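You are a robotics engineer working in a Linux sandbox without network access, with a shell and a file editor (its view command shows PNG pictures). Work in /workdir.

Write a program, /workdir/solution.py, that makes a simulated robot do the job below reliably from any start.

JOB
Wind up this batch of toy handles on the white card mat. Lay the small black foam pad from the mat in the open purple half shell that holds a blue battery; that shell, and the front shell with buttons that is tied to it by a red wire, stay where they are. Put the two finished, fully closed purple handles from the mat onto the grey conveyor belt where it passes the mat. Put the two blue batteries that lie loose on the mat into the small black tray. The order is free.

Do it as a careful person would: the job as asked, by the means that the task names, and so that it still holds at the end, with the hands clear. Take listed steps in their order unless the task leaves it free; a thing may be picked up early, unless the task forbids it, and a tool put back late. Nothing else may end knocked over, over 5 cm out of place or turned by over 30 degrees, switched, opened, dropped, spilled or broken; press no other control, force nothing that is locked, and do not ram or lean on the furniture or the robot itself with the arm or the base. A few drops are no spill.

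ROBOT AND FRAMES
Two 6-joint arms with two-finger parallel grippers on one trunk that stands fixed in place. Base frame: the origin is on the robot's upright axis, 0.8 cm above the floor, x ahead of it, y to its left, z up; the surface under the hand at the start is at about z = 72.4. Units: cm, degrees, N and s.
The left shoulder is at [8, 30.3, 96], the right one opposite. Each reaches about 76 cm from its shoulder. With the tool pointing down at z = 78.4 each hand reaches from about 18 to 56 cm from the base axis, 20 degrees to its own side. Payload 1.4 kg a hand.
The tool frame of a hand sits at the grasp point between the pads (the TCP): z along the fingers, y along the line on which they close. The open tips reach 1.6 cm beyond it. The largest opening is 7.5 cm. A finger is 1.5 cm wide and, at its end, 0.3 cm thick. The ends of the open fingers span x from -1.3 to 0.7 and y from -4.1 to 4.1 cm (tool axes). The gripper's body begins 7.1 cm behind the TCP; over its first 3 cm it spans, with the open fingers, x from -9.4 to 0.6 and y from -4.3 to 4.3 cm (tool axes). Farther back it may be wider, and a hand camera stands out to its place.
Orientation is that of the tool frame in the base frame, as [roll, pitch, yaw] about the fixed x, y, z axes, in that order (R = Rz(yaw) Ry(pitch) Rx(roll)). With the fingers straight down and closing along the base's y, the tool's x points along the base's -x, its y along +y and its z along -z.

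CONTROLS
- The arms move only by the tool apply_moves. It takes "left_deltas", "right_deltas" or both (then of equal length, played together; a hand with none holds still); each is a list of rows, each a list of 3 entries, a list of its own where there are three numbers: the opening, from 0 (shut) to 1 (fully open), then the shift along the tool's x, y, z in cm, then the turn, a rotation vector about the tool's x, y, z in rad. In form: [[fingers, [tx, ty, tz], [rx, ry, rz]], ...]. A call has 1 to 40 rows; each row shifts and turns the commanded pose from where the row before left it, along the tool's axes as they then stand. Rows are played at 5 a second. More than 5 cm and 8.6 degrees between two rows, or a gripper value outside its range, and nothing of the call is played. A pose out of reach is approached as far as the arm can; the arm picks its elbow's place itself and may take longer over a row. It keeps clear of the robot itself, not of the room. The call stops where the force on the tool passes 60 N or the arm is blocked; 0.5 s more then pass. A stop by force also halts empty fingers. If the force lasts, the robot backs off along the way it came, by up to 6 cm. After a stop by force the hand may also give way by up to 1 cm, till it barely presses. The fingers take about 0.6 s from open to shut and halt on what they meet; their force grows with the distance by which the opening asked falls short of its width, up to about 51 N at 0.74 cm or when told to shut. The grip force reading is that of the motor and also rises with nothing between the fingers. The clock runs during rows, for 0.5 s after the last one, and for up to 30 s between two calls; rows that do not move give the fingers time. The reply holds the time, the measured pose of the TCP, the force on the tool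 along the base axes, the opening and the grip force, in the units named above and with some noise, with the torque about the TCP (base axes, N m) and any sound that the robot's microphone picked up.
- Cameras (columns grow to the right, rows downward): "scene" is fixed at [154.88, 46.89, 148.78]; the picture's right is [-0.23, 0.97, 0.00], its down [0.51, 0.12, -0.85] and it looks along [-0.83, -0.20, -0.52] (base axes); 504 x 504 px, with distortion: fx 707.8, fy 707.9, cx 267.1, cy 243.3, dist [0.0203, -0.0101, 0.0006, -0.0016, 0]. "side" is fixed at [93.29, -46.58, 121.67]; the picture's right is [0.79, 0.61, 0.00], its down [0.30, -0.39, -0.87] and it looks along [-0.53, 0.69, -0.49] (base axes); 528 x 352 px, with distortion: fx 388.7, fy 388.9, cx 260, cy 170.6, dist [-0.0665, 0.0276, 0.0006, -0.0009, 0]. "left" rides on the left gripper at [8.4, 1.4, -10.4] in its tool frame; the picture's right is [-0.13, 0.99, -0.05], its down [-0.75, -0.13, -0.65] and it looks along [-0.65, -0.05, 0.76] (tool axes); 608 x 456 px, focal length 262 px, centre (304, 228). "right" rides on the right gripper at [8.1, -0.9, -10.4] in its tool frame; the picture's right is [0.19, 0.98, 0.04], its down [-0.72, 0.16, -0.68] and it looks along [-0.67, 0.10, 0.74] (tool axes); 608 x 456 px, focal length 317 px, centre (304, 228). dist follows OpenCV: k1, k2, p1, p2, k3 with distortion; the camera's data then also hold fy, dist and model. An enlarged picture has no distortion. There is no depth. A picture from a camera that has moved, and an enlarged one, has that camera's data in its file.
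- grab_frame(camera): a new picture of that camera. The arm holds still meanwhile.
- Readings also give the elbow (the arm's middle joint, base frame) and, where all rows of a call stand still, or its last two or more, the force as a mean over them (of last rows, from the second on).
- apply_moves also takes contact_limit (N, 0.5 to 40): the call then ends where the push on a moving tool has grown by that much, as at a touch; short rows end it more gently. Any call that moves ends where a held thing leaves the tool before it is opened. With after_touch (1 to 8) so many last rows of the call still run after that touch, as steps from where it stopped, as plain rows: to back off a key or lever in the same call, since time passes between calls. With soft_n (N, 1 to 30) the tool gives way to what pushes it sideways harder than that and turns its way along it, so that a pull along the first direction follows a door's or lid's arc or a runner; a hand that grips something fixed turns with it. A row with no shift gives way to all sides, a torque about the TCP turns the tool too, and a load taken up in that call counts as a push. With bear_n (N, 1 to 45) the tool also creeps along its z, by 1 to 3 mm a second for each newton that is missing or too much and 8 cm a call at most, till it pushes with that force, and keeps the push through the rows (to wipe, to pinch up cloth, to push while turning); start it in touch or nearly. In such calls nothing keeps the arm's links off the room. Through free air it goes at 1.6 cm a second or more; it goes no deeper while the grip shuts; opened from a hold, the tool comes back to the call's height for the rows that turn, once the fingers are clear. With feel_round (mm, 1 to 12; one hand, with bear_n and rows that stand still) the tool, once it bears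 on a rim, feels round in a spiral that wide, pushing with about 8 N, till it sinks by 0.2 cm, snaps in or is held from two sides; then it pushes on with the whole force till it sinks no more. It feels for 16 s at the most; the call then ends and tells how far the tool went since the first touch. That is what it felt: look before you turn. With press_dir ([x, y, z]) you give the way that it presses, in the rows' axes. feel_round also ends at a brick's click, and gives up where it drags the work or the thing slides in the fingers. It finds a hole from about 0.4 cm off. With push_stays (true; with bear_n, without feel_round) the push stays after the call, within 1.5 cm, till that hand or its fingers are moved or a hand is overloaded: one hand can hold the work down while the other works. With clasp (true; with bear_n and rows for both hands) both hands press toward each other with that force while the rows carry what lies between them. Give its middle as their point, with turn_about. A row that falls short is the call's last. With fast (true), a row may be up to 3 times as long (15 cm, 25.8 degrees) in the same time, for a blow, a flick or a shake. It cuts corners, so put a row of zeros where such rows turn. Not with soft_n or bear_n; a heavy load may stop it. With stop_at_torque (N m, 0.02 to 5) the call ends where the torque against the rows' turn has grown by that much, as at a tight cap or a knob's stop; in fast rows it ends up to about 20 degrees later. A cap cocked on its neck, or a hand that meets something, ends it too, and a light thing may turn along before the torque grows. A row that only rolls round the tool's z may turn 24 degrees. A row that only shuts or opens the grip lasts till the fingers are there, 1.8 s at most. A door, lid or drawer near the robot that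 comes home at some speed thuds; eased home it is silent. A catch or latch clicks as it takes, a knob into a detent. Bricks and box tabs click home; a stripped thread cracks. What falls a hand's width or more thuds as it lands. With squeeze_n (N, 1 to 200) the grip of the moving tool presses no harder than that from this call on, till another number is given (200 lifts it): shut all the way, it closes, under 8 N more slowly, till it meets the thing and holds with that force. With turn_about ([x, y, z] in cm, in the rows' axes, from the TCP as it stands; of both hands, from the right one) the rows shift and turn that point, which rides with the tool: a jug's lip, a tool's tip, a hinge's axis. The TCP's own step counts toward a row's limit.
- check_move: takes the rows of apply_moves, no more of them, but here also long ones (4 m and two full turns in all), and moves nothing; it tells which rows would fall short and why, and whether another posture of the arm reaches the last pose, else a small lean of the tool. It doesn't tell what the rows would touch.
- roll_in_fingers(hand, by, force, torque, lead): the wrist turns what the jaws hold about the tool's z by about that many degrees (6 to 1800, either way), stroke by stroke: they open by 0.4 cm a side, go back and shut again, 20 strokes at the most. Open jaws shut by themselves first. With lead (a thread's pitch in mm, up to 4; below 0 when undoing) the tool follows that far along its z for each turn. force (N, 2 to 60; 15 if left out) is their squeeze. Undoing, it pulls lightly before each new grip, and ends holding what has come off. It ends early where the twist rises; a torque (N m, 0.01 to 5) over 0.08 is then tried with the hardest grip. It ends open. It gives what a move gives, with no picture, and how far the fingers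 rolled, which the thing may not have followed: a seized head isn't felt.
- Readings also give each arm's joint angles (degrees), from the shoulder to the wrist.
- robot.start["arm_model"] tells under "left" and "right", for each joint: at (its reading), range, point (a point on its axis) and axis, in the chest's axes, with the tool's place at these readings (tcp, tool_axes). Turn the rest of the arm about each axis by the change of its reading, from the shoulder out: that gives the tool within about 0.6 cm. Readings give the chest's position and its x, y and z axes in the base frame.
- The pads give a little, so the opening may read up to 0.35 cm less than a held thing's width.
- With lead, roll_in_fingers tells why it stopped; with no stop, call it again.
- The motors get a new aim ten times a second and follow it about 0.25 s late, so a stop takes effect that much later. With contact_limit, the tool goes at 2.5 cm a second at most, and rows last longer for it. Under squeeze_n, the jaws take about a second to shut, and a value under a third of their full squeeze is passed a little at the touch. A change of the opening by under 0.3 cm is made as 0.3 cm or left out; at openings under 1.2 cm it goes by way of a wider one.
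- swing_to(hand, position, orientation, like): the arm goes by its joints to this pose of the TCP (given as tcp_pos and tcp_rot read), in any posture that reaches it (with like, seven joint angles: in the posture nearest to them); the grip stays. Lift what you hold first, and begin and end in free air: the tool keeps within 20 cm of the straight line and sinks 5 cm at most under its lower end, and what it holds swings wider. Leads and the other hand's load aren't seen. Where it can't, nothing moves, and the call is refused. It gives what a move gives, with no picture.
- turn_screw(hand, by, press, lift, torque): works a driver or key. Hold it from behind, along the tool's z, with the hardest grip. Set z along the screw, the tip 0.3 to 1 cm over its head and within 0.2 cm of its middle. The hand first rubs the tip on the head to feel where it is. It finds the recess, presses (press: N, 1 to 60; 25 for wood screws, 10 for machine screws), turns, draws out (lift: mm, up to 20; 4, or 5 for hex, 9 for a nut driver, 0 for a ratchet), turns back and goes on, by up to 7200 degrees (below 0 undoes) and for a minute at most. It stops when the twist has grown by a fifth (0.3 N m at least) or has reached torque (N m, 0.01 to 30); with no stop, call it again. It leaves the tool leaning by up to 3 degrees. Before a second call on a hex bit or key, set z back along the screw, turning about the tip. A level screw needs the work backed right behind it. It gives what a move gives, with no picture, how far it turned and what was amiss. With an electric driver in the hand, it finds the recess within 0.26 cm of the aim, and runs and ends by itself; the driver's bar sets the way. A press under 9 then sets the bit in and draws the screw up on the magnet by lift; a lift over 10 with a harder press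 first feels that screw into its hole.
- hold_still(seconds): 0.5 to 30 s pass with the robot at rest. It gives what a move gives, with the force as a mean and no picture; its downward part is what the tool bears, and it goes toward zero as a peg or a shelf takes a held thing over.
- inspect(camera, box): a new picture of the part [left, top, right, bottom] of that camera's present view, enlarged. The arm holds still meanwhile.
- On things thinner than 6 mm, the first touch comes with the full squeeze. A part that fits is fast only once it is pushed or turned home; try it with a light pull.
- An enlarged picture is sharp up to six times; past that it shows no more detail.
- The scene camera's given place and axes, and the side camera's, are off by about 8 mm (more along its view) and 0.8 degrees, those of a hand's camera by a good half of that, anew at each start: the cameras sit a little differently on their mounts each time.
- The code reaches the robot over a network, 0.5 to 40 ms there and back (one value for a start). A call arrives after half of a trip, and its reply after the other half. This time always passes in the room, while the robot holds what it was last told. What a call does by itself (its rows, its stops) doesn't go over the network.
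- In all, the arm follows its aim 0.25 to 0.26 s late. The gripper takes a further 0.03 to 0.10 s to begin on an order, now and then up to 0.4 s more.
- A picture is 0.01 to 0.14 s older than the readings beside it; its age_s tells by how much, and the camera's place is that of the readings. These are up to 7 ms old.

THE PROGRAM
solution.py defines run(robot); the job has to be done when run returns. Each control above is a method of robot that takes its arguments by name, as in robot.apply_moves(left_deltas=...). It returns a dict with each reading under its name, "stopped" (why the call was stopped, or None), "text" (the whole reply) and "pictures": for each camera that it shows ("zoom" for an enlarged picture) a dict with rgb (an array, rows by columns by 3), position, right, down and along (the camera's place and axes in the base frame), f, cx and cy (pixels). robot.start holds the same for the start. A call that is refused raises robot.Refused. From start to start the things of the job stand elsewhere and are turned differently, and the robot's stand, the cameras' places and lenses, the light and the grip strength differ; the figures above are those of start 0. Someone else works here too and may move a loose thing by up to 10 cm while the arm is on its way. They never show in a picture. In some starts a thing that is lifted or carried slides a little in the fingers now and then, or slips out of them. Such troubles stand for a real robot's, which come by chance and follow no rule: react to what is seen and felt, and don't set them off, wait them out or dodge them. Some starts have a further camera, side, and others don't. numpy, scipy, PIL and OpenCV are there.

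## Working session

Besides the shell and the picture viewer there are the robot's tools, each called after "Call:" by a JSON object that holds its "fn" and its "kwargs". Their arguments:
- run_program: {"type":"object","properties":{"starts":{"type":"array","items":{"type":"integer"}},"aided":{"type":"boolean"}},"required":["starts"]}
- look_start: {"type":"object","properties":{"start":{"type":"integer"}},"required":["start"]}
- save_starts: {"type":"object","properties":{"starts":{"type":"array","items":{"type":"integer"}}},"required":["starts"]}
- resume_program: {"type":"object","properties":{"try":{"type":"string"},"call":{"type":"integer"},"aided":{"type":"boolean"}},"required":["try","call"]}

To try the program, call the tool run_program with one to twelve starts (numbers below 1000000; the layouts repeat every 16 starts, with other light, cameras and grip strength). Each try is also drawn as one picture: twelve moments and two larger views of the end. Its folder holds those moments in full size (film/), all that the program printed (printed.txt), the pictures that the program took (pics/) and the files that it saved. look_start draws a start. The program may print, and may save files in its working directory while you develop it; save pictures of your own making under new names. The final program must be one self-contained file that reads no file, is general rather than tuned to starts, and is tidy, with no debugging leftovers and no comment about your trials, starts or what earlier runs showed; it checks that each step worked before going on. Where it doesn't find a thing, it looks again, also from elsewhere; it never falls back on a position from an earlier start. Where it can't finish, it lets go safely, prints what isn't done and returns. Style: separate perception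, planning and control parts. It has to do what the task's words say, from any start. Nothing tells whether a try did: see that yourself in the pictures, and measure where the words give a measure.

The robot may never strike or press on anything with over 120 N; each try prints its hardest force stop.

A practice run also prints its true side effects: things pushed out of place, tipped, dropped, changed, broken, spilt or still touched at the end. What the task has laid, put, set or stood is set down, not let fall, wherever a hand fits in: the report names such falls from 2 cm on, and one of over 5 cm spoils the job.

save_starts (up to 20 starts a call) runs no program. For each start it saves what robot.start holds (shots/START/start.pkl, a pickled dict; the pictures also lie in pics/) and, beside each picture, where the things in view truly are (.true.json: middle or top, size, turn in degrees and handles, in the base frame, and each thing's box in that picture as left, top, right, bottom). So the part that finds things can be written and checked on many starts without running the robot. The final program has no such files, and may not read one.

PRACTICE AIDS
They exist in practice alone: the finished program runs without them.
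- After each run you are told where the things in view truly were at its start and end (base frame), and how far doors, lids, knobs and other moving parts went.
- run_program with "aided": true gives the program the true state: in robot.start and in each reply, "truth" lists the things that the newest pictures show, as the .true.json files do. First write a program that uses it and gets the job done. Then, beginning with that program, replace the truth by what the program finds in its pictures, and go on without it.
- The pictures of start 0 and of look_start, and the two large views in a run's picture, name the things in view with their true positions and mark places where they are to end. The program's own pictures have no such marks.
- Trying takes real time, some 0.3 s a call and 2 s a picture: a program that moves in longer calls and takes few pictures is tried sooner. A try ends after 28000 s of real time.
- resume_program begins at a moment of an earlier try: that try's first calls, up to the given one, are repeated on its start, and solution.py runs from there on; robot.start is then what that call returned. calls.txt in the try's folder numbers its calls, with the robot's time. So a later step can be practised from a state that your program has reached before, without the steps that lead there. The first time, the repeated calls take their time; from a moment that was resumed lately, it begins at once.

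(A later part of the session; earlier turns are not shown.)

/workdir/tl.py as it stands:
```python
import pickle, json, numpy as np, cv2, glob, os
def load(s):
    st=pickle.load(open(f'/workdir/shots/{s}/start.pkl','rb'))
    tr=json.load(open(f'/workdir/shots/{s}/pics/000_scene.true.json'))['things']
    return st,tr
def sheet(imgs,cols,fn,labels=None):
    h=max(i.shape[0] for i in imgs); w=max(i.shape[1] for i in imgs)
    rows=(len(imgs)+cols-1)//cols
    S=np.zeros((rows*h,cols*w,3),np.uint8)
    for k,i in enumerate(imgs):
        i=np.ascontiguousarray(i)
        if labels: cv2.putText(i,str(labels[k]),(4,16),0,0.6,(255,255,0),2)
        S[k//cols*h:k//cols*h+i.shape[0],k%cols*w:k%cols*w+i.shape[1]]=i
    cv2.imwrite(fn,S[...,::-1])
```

View /workdir/view/sceneall.png

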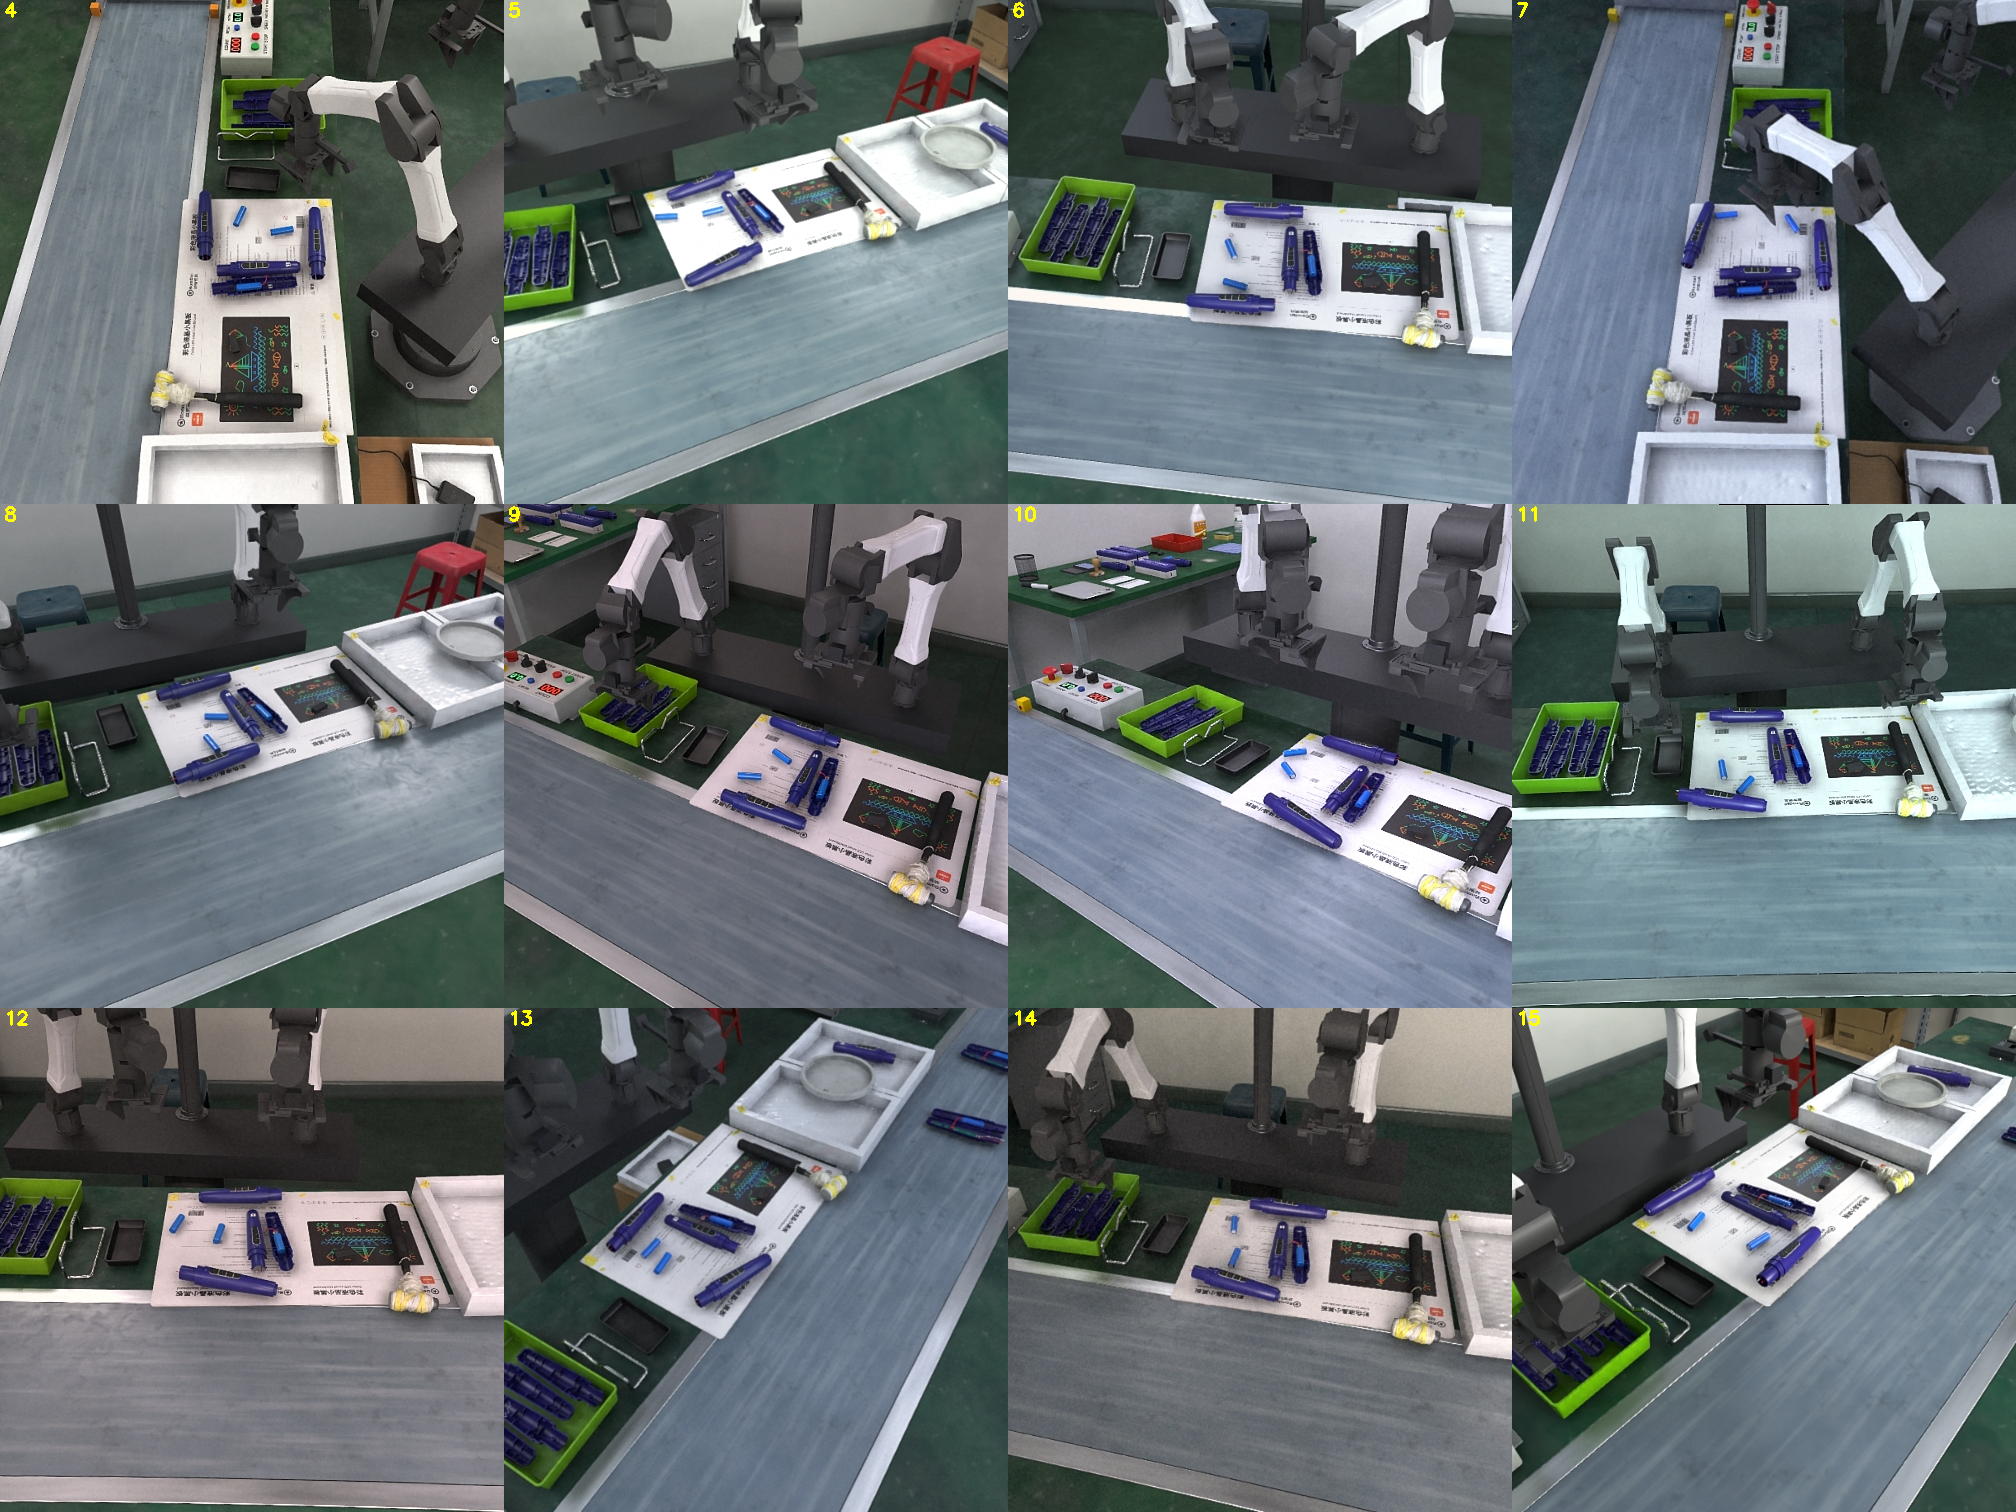

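View /workdir/view/sideall.png

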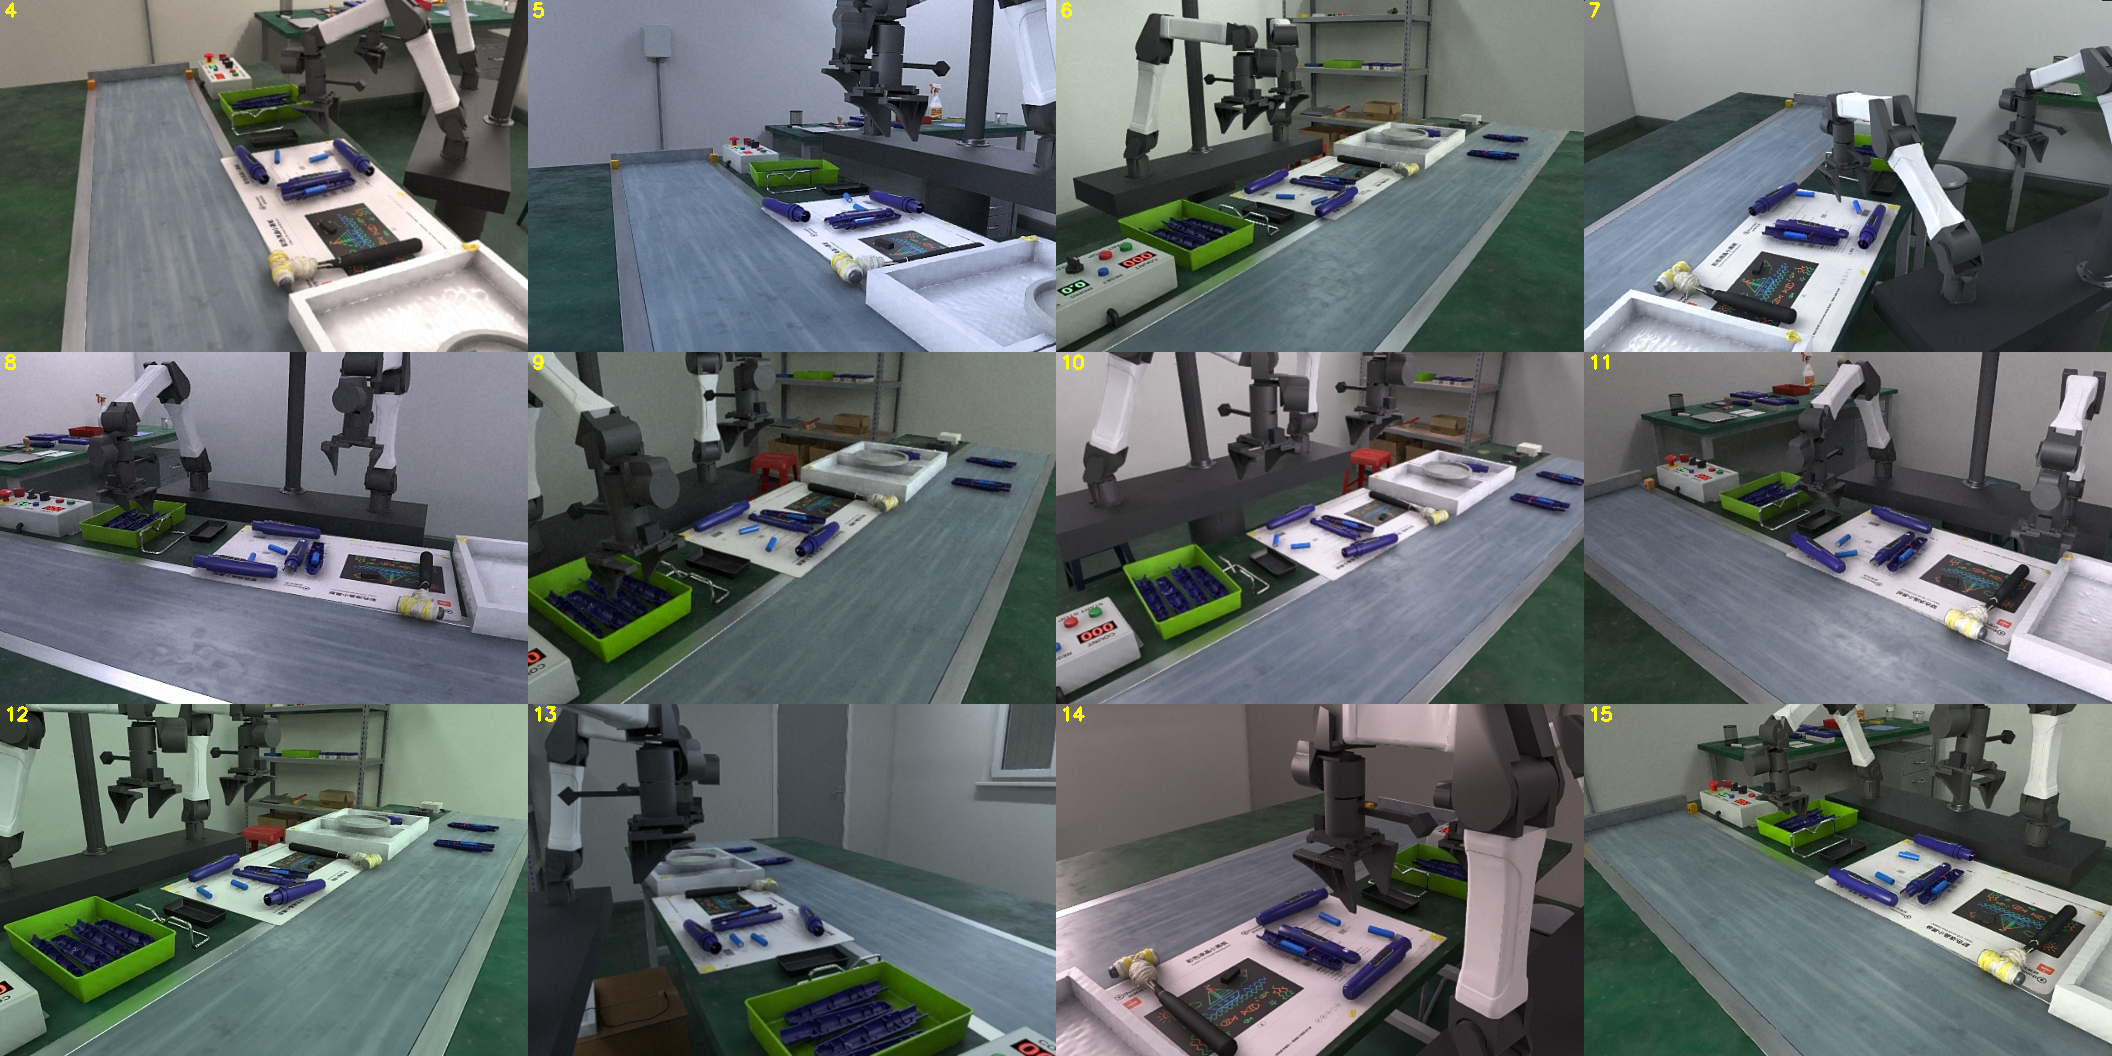

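```bash
cd /workdir && python3 -c "
from tl import *
L=[(0,'left'),(0,'right'),(3,'left'),(6,'left'),(6,'right'),(12,'left'),(13,'right'),(4,'left'),(14,'left')]
sheet([load(s)[0]['pictures'][c]['rgb'] for s,c in L],3,f'view/hand.png',L)
from scipy.spatial.transform import Rotation as Ro
for s in range(20):
    st,_=load(s)
    for h in ('left','right'):
        R=Ro.from_euler('xyz',st[h+'_tcp_rot'],degrees=True).as_matrix(); p=st['pictures'][h]
        print(s,h,(R.T@(p['position']-st[h+'_tcp_pos'])).round(2),(R.T@p['along']).round(2),(R.T@p['right']).round(2),p['f'],p['rgb'].shape,'dist' in p,st['chest position'])
"
```

```text
0 left [  8.45   1.43 -10.46] [-0.65 -0.05  0.76] [-0.13  0.99 -0.05] 262.5 (456, 608, 3) False [0.01, -0.0, 96.01]
0 right [  8.13  -0.83 -10.42] [-0.67  0.1   0.74] [0.19 0.98 0.04] 317.1 (456, 608, 3) False [0.01, -0.0, 96.01]
1 left [  8.24   0.48 -10.46] [-0.55 -0.1   0.83] [-0.1   0.99  0.05] 273.5 (456, 608, 3) False [-0.0, 0.0, 96.02]
1 right [  7.86  -0.43 -10.43] [-0.6  -0.01  0.8 ] [0.03 1.   0.03] 309.9 (456, 608, 3) False [-0.0, 0.0, 96.02]
2 left [  8.22   0.78 -10.62] [-0.56 -0.12  0.82] [-0.14  0.99  0.05] 259.8 (456, 608, 3) False [-0.0, -0.0, 96.0]
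2 right [  8.31  -1.02 -10.35] [-0.59  0.06  0.81] [ 0.05  1.   -0.03] 282.6 (456, 608, 3) False [-0.0, -0.0, 96.0]
3 left [  8.22   0.78 -10.61] [-0.66 -0.01  0.75] [-0.09  0.99 -0.07] 260.3 (456, 608, 3) False [0.0, -0.0, 95.99]
3 right [  8.94  -0.74 -10.65] [-0.57  0.03  0.82] [0.05 1.   0.01] 269.7 (456, 608, 3) False [0.0, -0.0, 95.99]
4 left [  8.74   0.58 -10.66] [-0.61 -0.    0.79] [-0.14  0.99 -0.1 ] 267.3 (456, 608, 3) False [0.01, 0.02, 96.02]
4 right [  8.33  -0.77 -10.59] [-0.57  0.09  0.81] [ 0.13  0.99 -0.02] 263.9 (456, 608, 3) False [0.01, 0.02, 96.02]
5 left [  8.63   0.34 -10.24] [-0.56 -0.1   0.82] [-0.09  0.99  0.06] 257.5 (456, 608, 3) False [-0.01, 0.0, 96.01]
5 right [  8.22  -0.56 -10.7 ] [-0.61  0.05  0.79] [0.11 0.99 0.02] 318.3 (456, 608, 3) False [-0.01, 0.0, 96.01]
6 left [  8.99   1.19 -10.81] [-0.6  -0.1   0.79] [-0.12  0.99  0.04] 300.6 (456, 608, 3) False [0.0, -0.0, 96.0]
6 right [  7.93  -1.25 -10.6 ] [-0.55  0.08  0.83] [0.17 0.99 0.02] 263.8 (456, 608, 3) False [0.0, -0.0, 96.0]
7 left [  8.46   1.09 -10.74] [-0.55 -0.07  0.83] [-0.16  0.99 -0.02] 292.3 (456, 608, 3) False [0.0, 0.0, 96.0]
7 right [  8.58  -0.59 -10.16] [-0.56  0.07  0.83] [ 0.05  1.   -0.05] 266.1 (456, 608, 3) False [0.0, 0.0, 96.0]
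8 left [  8.2    1.23 -10.81] [-0.62 -0.11  0.78] [-0.06  0.99  0.1 ] 292.4 (456, 608, 3) False [0.0, -0.01, 96.01]
8 right [  8.11  -0.27 -10.35] [-0.62  0.11  0.78] [ 0.09  0.99 -0.06] 254.0 (456, 608, 3) False [0.0, -0.01, 96.01]
9 left [  8.52   0.43 -10.4 ] [-0.57 -0.08  0.82] [-0.08  1.    0.05] 286.4 (456, 608, 3) False [0.0, 0.01, 96.03]
9 right [  8.67  -0.62 -10.68] [-0.59  0.09  0.8 ] [ 0.14  0.99 -0.01] 274.7 (456, 608, 3) False [0.0, 0.01, 96.03]
10 left [  8.38   0.47 -10.3 ] [-0.59 -0.1   0.8 ] [-0.05  0.99  0.09] 286.0 (456, 608, 3) False [-0.01, 0.0, 96.01]
10 right [  8.39  -0.81 -10.53] [-0.67  0.    0.74] [0.1  0.99 0.09] 299.0 (456, 608, 3) False [-0.01, 0.0, 96.01]
11 left [  8.99   0.68 -10.76] [-0.62 -0.03  0.79] [-0.03  1.    0.02] 263.1 (456, 608, 3) False [-0.0, 0.0, 95.99]
11 right [  8.28  -0.18 -10.37] [-0.65  0.06  0.76] [0.1  0.99 0.01] 295.6 (456, 608, 3) False [-0.0, 0.0, 95.99]
12 left [  8.08   0.19 -10.69] [-0.59 -0.12  0.8 ] [-0.09  0.99  0.08] 303.5 (456, 608, 3) False [0.01, 0.0, 95.98]
12 right [  8.17  -1.24 -10.15] [-0.61  0.01  0.79] [0.06 1.   0.04] 256.3 (456, 608, 3) False [0.01, 0.0, 95.98]
13 left [  8.12   0.2  -10.75] [-0.65 -0.07  0.76] [-0.16  0.99 -0.05] 309.1 (456, 608, 3) False [0.01, 0.01, 96.0]
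13 right [  8.47  -0.7  -10.67] [-0.58  0.05  0.81] [0.14 0.99 0.04] 263.0 (456, 608, 3) False [0.01, 0.01, 96.0]
14 left [  8.76   0.32 -10.39] [-0.55 -0.05  0.83] [-0.12  0.99 -0.02] 292.7 (456, 608, 3) False [-0.01, -0.01, 96.01]
14 right [  8.47  -0.63 -10.5 ] [-0.55  0.    0.84] [0.12 0.99 0.07] 300.3 (456, 608, 3) False [-0.01, -0.01, 96.01]
15 left [  7.89   0.35 -10.2 ] [-0.59 -0.01  0.81] [-0.15  0.98 -0.1 ] 261.7 (456, 608, 3) False [-0.01, 0.0, 96.01]
15 right [  8.49  -0.78 -10.69] [-0.61  0.08  0.79] [0.13 0.99 0.  ] 317.8 (456, 608, 3) False [-0.01, 0.0, 96.01]
16 left [  7.82   1.25 -10.4 ] [-0.54 -0.05  0.84] [-0.15  0.99 -0.04] 293.6 (456, 608, 3) False [-0.0, -0.02, 96.01]
16 right [  7.93  -1.01 -10.49] [-0.63  0.04  0.78] [0.07 1.   0.01] 296.2 (456, 608, 3) False [-0.0, -0.02, 96.01]
17 left [  8.57   0.74 -10.21] [-0.63 -0.02  0.77] [0.01 1.   0.03] 304.5 (456, 608, 3) False [0.0, 0.02, 96.0]
17 right [  7.94  -0.1  -10.55] [-0.63  0.09  0.77] [ 0.12  0.99 -0.02] 311.6 (456, 608, 3) False [0.0, 0.02, 96.0]
18 left [  7.8    1.14 -10.3 ] [-0.63 -0.03  0.78] [-0.08  1.   -0.03] 310.4 (456, 608, 3) False [0.01, 0.0, 95.99]
18 right [  8.5   -0.26 -10.31] [-0.56  0.09  0.82] [ 0.13  0.99 -0.02] 257.3 (456, 608, 3) False [0.01, 0.0, 95.99]
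19 left [  8.21   0.54 -10.57] [-0.62 -0.05  0.78] [-0.06  1.    0.02] 281.1 (456, 608, 3) False [0.01, -0.0, 95.99]
19 right [  7.88  -0.4  -10.31] [-0.65  0.01  0.76] [0.05 1.   0.03] 259.3 (456, 608, 3) False [0.01, -0.0, 95.99]
```

View /workdir/view/hand.png

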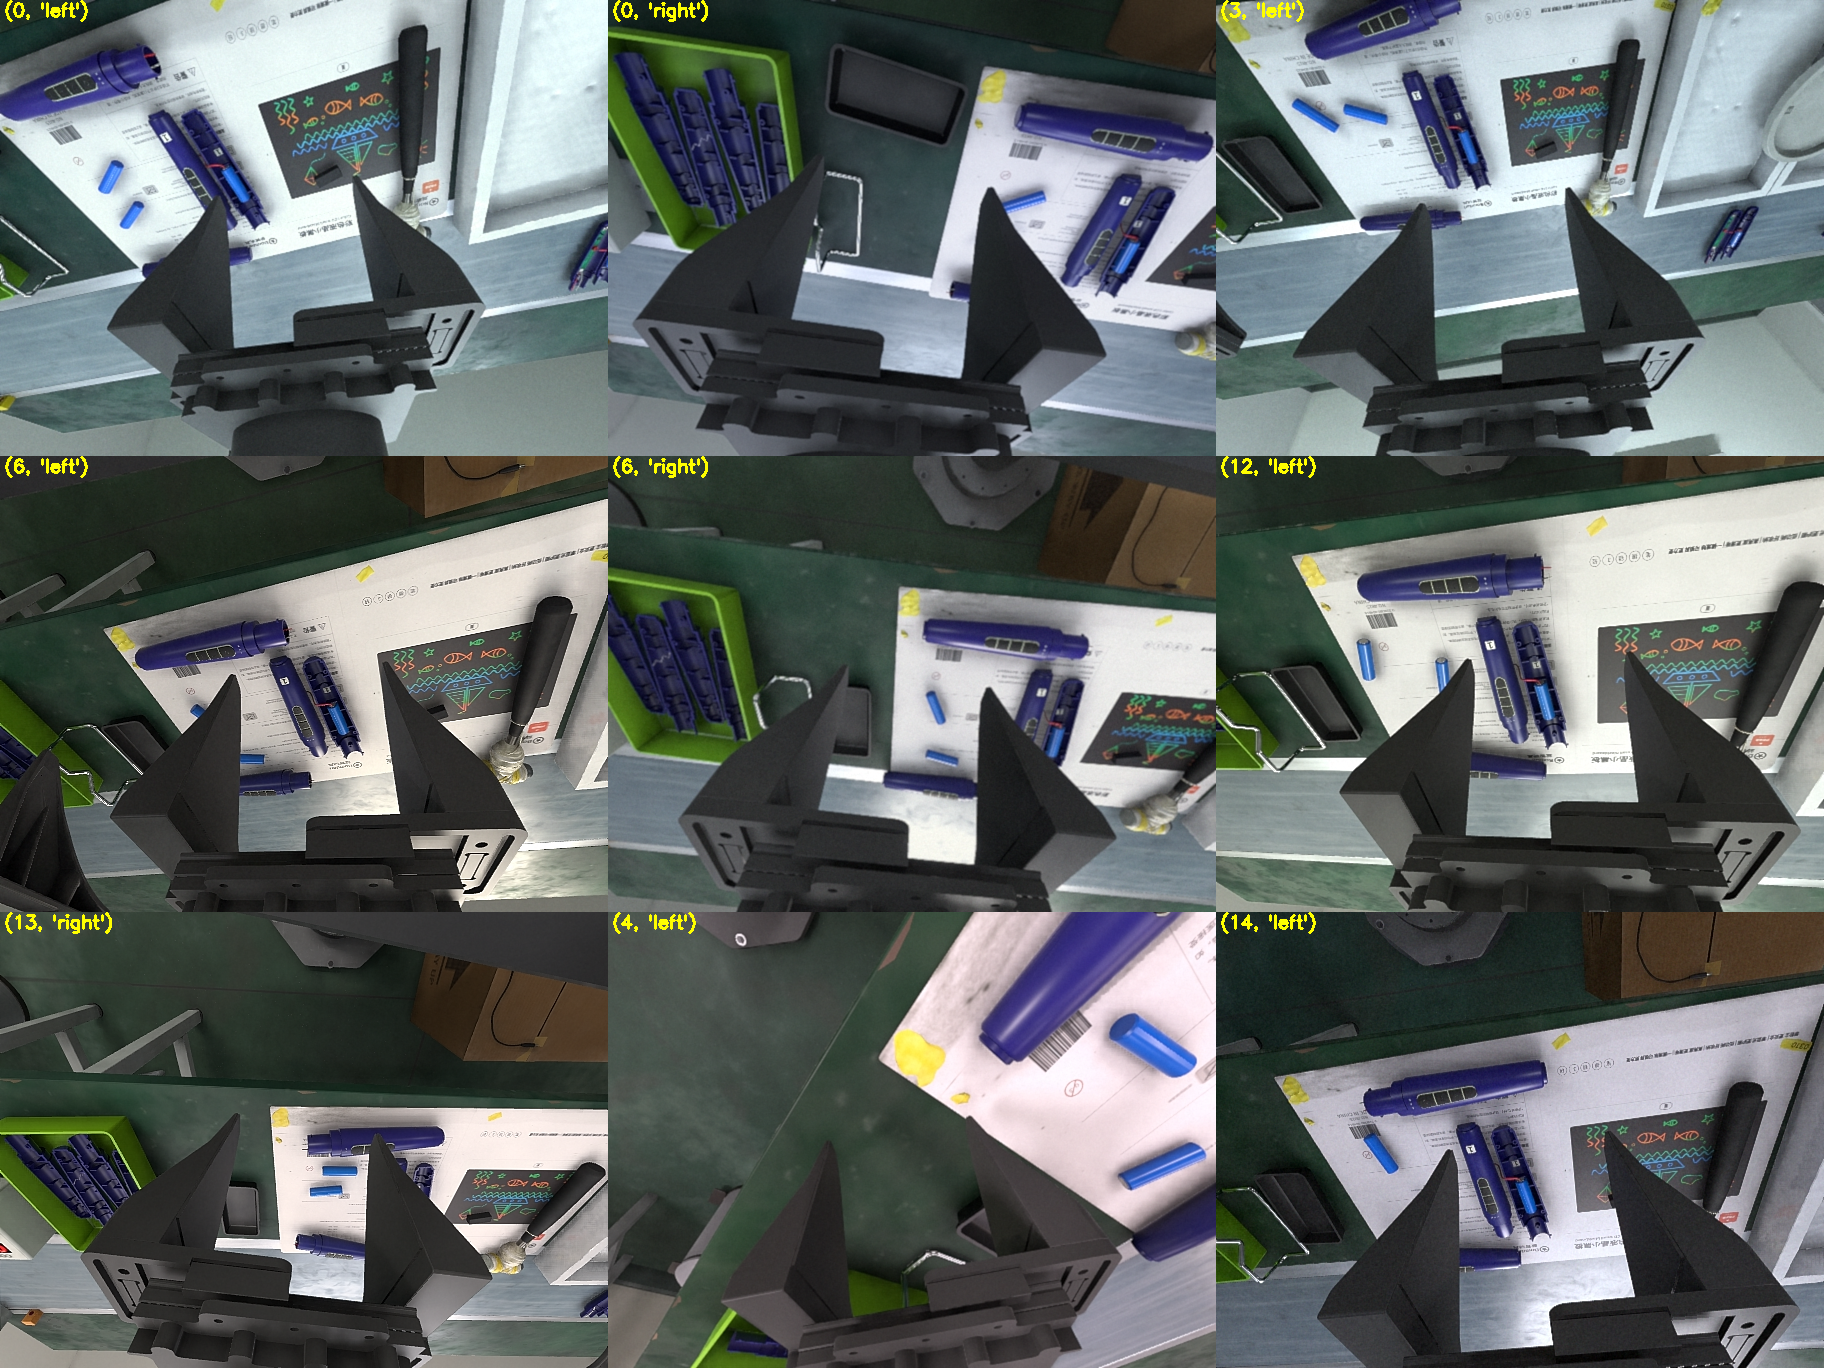

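```bash
cd /workdir && cat > solution.py <<'E'
import numpy as np, pickle, time, os
from scipy.spatial.transform import Rotation as Ro
LOG=[]
def pose(r,h): return np.array(r[h+'_tcp_pos']),Ro.from_euler('xyz',r[h+'_tcp_rot'],degrees=True).as_matrix()
DOWN=np.diag([-1.,1,-1])
def run(robot):
    print(os.getcwd(), os.cpu_count(), [a for a in dir(robot) if not a.startswith('_')])
    st=robot.start; LOG.append(('start',st))
    cmd={h:pose(st,h) for h in('left','right')}
    T={t['name']:t for t in st['truth']}
    def go(h,p,R,g=1,step=2.5,**kw):
        p0,R0=cmd[h]; p=np.array(p,float)
        rv=Ro.from_matrix(R0.T@R).as_rotvec()
        n=max(1,int(np.ceil(max(np.linalg.norm(p-p0)/step,np.linalg.norm(rv)/0.12))))
        rows=[];Rc=R0
        for i in range(n):
            rows.append([g,(Rc.T@(p-p0)/n).tolist(),(rv/n).tolist()]);Rc=Rc@Ro.from_rotvec(rv/n).as_matrix()
        t=time.time()
        r=robot.apply_moves(**{h+'_deltas':rows},**kw); cmd[h]=(p,R)
        pm,Rm=pose(r,h)
        print('go',h,p.round(2),'err',(pm-p).round(2),np.degrees(Ro.from_matrix(Rm@R.T).as_rotvec()).round(1),'F',r[h+'_contact_force'],'w',r[h+'_width'],r[h+'_gripper_force'],r['stopped'],r['clock'],list(r['pictures']),round(time.time()-t,1))
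        return r
    def pic(c,box=None):
        t=time.time()
        r=robot.grab_frame(camera=c) if box is None else robot.inspect(camera=c,box=box)
        LOG.append((c,r)); print('pic',c,box,{k:(v['rgb'].shape,v['f'],v['cx'],v['cy'],v['along']) for k,v in r['pictures'].items()},r['clock'],round(time.time()-t,1))
        return r
    r=pic('scene',[130,190,470,350]); print(r['text'])
    pic('scene',[270,230,400,320])
    pic('scene',[325,240,409,324])
    sh=np.array(T['toy handle number one']['centre']); pad=np.array(T['foam pad']['centre']); z=T['card mat']['top'][2]
    r=go('right',[25,-25,100],DOWN); print(r['text'])
    go('left',[sh[0]+6,sh[1],z+12],DOWN); pic('left')
    go('left',[sh[0]+6,sh[1],z+12],DOWN)
    go('left',[sh[0]+6,sh[1],z+6],DOWN); pic('left'); pic('left',[180,0,420,300])
    go('left',[sh[0],sh[1],z+6],DOWN); pic('left'); pic('left',[180,0,420,300])
    go('left',[pad[0]+3,pad[1],z+8],DOWN); pic('left'); pic('left',[200,40,400,240])
    go('left',[pad[0],pad[1],z+4],DOWN,0.5); pic('left'); pic('left',[200,100,400,300])
    go('left',[30,34,z+6],DOWN,1); pic('left')
    go('left',[30,34,z+6],DOWN,0.5); pic('left')
    go('left',[30,34,z+6],DOWN,0.0); pic('left')
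    for i in range(4): go('left',[30+0.2*(i+1),34,z+6],DOWN,0.4)
    for i in range(6): go('left',[30.8-0.2*(i+1),34,z+6],DOWN,0.4)
    for i in range(4): go('left',[29.6,34+0.2*(i+1),z+6],DOWN,0.4)
    for i in range(4): go('left',[29.6,34.8,z+6+0.2*(i+1)],DOWN,0.4)
    go('left',[29.6,34.8,z+4],DOWN,0.4)
    r=go('left',[29.6,34.8,z+0],DOWN,0.4,step=0.25,contact_limit=4); print(r['text']); pic('left');pic('side',[200,80,330,170])
    r=robot.apply_moves(left_deltas=[[0.4,[0,0,0],[0,0,0]]]*2); print(r['text'])
    r=robot.apply_moves(left_deltas=[[0.4,[0,0,-2],[0,0,0]]]*2); print(r['text'])
    pic('side',[170,0,370,170]);pic('scene',[270,120,420,270])
    pic('scene')
    pickle.dump(LOG,open('log.pkl','wb'))
E
```

```text
(no output)
```

Call:
{"fn": "run_program", "kwargs": {"starts": [0], "aided": true}}

```text
start 0: the program crashed; ended at 0 s after 1 calls; force stops 0; side effects: none; picture: runs/002_start0/film.png
truly, at the start (base frame, cm): foam pad middle [41.5, 39.0, 73.1]; toy handle number one middle [39.2, 27.1, 73.2], turned -76.0 degrees; finished handle number twelve middle [52.2, 17.5, 74.1], turned 180.0 degrees; conveyor belt top [69.0, 28.5, 72.3], turned -85.0 degrees; finished handle number fourteen middle [27.3, 16.2, 74.1], turned 7.0 degrees; spare battery middle [37.1, 12.7, 73.2], turned 40.0 degrees; small parts tray top [29.8, -3.1, 72.6], turned 178.0 degrees; spare battery middle [42.7, 12.1, 73.2], turned 38.0 degrees; small parts tray middle [29.8, -3.1, 73.2], turned 178.0 degrees; crumpled wad of tape middle [26.9, 5.0, 72.6], turned -10.0 degrees; crumpled wad of tape middle [30.4, 5.1, 72.6], turned -123.0 degrees; card mat top [38.2, 29.9, 72.5], turned -83.0 degrees; battery middle [40.3, 27.4, 73.6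], turned -76.0 degrees; battery lead middle [36.9, 24.7, 73.5]; toy handle number one minus button middle [37.5, 22.6, 74.5], slid to -0.0 (shut 0.0, open 0.1); flat strip of tape middle [23.1, 30.9, 72.6], turned -53.0 degrees
truly, at the end (base frame, cm): foam pad middle [41.5, 39.0, 73.1]; toy handle number one middle [39.2, 27.1, 73.2], turned -76.0 degrees; finished handle number twelve middle [52.2, 17.5, 74.1], turned 180.0 degrees; conveyor belt top [69.0, 28.5, 72.3], turned -85.0 degrees; finished handle number fourteen middle [27.3, 16.2, 74.1], turned 7.0 degrees; spare battery middle [37.1, 12.7, 73.2], turned 40.0 degrees; small parts tray top [29.8, -3.1, 72.6], turned 178.0 degrees; spare battery middle [42.7, 12.1, 73.2], turned 38.0 degrees; small parts tray middle [29.8, -3.1, 73.2], turned 178.0 degrees; crumpled wad of tape middle [26.9, 5.0, 72.6], turned -10.0 degrees; crumpled wad of tape middle [30.4, 5.1, 72.6], turned -123.0 degrees; card mat top [38.2, 29.9, 72.5], turned -83.0 degrees; battery middle [40.3, 27.4, 73.6], turned -76.0 degrees; battery lead middle [36.9, 24.7, 73.5]; toy handle number one minus button middle [37.5, 22.6, 74.5], slid to -0.0 (shut 0.0, open 0.1); flat strip of tape middle [23.1, 30.9, 72.6], turned -53.0 degrees
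truly, parts that move: toy handle number one minus button slides from 0 (shut) to 1 (open) mm: -0 at the start, -0 to -0 on the way, -0 at the end
/workdir/runs/002_start0 2 ['Refused', 'start']
Traceback (most recent call last):
  File "solution.py", line 28, in run
    r=pic('scene',[130,190,470,350]); print(r['text'])
  File "solution.py", line 26, in pic
    LOG.append((c,r)); print('pic',c,box,{k:(v['rgb'].shape,v['f'],v['cx'],v['cy'],v['along']) for k,v in r['pictures'].items()},r['clock'],round(time.time()-t,1))
                                                                                                                                 ~^^^^^^^^^
KeyError: 'clock'
```

```bash
cd /workdir && sed -i "s/for k,v in r\['pictures'\].items()},r\['clock'\]/for k,v in r['pictures'].items()},r.get('clock'),len(r)/" solution.py
```

```text
(no output)
```

Call:
{"fn": "run_program", "kwargs": {"starts": [0], "aided": true}}

```text
start 0: the program ran to its end; ended at 33 s after 52 calls; force stops 0; side effects: none; picture: runs/003_start0/film.png
truly, at the start (base frame, cm): foam pad middle [41.5, 39.0, 73.1]; toy handle number one middle [39.2, 27.1, 73.2], turned -76.0 degrees; finished handle number twelve middle [52.2, 17.5, 74.1], turned 180.0 degrees; conveyor belt top [69.0, 28.5, 72.3], turned -85.0 degrees; finished handle number fourteen middle [27.3, 16.2, 74.1], turned 7.0 degrees; spare battery middle [37.1, 12.7, 73.2], turned 40.0 degrees; small parts tray top [29.8, -3.1, 72.6], turned 178.0 degrees; spare battery middle [42.7, 12.1, 73.2], turned 38.0 degrees; small parts tray middle [29.8, -3.1, 73.2], turned 178.0 degrees; crumpled wad of tape middle [26.9, 5.0, 72.6], turned -10.0 degrees; crumpled wad of tape middle [30.4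, 5.1, 72.6], turned -123.0 degrees; card mat top [38.2, 29.9, 72.5], turned -83.0 degrees; battery middle [40.3, 27.4, 73.6], turned -76.0 degrees; battery lead middle [36.9, 24.7, 73.5]; toy handle number one minus button middle [37.5, 22.6, 74.5], slid to -0.0 (shut 0.0, open 0.1); flat strip of tape middle [23.1, 30.9, 72.6], turned -53.0 degrees
truly, at the end (base frame, cm): foam pad middle [41.5, 39.0, 73.0]; toy handle number one middle [39.2, 27.1, 73.2], turned -76.0 degrees; finished handle number twelve middle [52.2, 17.5, 74.1], turned 180.0 degrees; conveyor belt top [69.0, 28.5, 72.3], turned -85.0 degrees; finished handle number fourteen middle [27.3, 16.2, 74.1], turned 7.0 degrees; spare battery middle [37.1, 12.7, 73.2], turned 40.0 degrees; small parts tray top [29.8, -3.1, 72.6], turned 178.0 degrees; spare battery middle [42.7, 12.1, 73.2], turned 38.0 degrees; flat strip of tape middle [23.1, 30.9, 72.6], turned -53.0 degrees; card mat top [38.2, 29.9, 72.5], turned -83.0 degrees; battery lead middle [36.9, 24.7, 73.5]; battery middle [40.3, 27.4, 73.6], turned -76.0 degrees; toy handle number one minus button middle [37.5, 22.6, 74.5], slid to -0.0 (shut 0.0, open 0.1); toy handle number one plus button middle [38.7, 22.8, 74.6], slid to -0.0 (shut 0.0, open 0.1); front shell middle [39.3, 23.0, 73.6], turned -80.0 degrees; toy handle number one mode button middle [40.0, 23.1, 74.6], slid to -0.0 (shut 0.0, open 0.1)
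truly, parts that move: toy handle number one minus button slides from 0 (shut) to 1 (open) mm: -0 at the start, -0 to -0 on the way, -0 at the end; toy handle number one plus button slides from 0 (shut) to 1 (open) mm: -0 at the start, -0 to -0 on the way, -0 at the end; toy handle number one mode button slides from 0 (shut) to 1 (open) mm: -0 at the start, -0 to -0 on the way, -0 at the end; toy handle number one power button slides from 0 (shut) to 1 (open) mm: -0 at the start, -0 to -0 on the way, -0 at the end
122.21]
left joints allow a turn about the tool's z of: [110.0, -130.0]
chest position: [0.01, -0.0, 96.01]
chest axes: [[1.0, 0.0, 0.0], [0.0, 1.0, 0.0], [0.0, 0.0, 1.0]]
stopped in row 13 (left hand): the force on the tool changed by as much as was asked; the commanded pose now lies on the row's line, as far along as the tool got
pic left None {'left': ((456, 608, 3), 262.5, 304.0, 228.0, array([ 0.6562, -0.0464, -0.753 ]))} None 5 0.6
pic side [200, 80, 330, 170] {'zoom': ((354, 528, 3), 1520.5, 244.0, 356.4, array([-0.5345,  0.6861, -0.4934]))} None 5 0.4
clock: 32.2
left_tcp_pos: [29.85, 34.74, 74.05]
left_tcp_rot: [179.7, 0.3, -179.8]
left_contact_force: [0.0, -0.3, 1.1]
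left_mean force: [-0.01, -0.31, 0.84]
left_ft_torque: [-0.04, -0.06, 0.0]
left_width: 2.99
left_gripper_force: 0.0
left_joint angles: [-9.4, 28.7, 0.0, 131.7, 19.3, 90.2, -9.3]
left_elbow: [20.49, 32.41, 119.21]
right_tcp_pos: [25.23, -24.69, 99.99]
right_tcp_rot: [-180.0, 0.1, 179.8]
right_contact_force: [-0.2, 0.9, 0.6]
right_mean force: [0.27, 0.55, -0.01]
right_ft_torque: [-0.02, -0.01, -0.02]
right_width: 7.5
right_gripper_force: 0.1
right_joint angles: [12.7, -6.5, 0.0, 106.1, 80.2, 90.1, 12.9]
right_elbow: [5.12, -30.21, 122.21]
left joints allow a turn about the tool's z of: [110.0, -130.0]
chest position: [0.01, -0.0, 96.01]
chest axes: [[1.0, 0.0, 0.0], [0.0, 1.0, 0.0], [0.0, 0.0, 1.0]]
clock: 33.2
left_tcp_pos: [29.54, 34.71, 77.77]
left_tcp_rot: [179.8, -0.3, -179.8]
left_contact_force: [-0.1, -0.9, -2.1]
left_ft_torque: [0.02, -0.05, 0.03]
left_width: 2.99
left_gripper_force: 0.0
left_joint angles: [-9.5, 21.4, 0.0, 130.5, 28.4, 90.2, -9.3]
left_elbow: [17.49, 31.89, 120.6]
right_tcp_pos: [25.23, -24.69, 99.99]
right_tcp_rot: [-180.0, 0.1, 179.8]
right_contact_force: [0.7, 0.8, 0.8]
right_ft_torque: [-0.02, -0.03, -0.02]
right_width: 7.5
right_gripper_force: 0.0
right_joint angles: [12.7, -6.5, 0.0, 106.1, 80.2, 90.1, 12.9]
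right_elbow: [5.12, -30.21, 122.21]
left joints allow a turn about the tool's z of: [110.0, -130.0]
chest position: [0.01, -0.0, 96.01]
chest axes: [[1.0, 0.0, 0.0], [0.0, 1.0, 0.0], [0.0, 0.0, 1.0]]
pic side [170, 0, 370, 170] {'zoom': ((354, 528, 3), 795.6, 242.7, 355.3, array([-0.5345,  0.6861, -0.4934]))} None 5 0.5
pic scene [270, 120, 420, 270] {'zoom': ((504, 504, 3), 2377.1, -9.8, 414.0, array([-0.8292, -0.1976, -0.5228]))} None 5 0.4
pic scene None {'scene': ((504, 504, 3), 707.8, 267.1, 243.3, array([-0.8292, -0.1976, -0.5228]))} None 5 0.4
```

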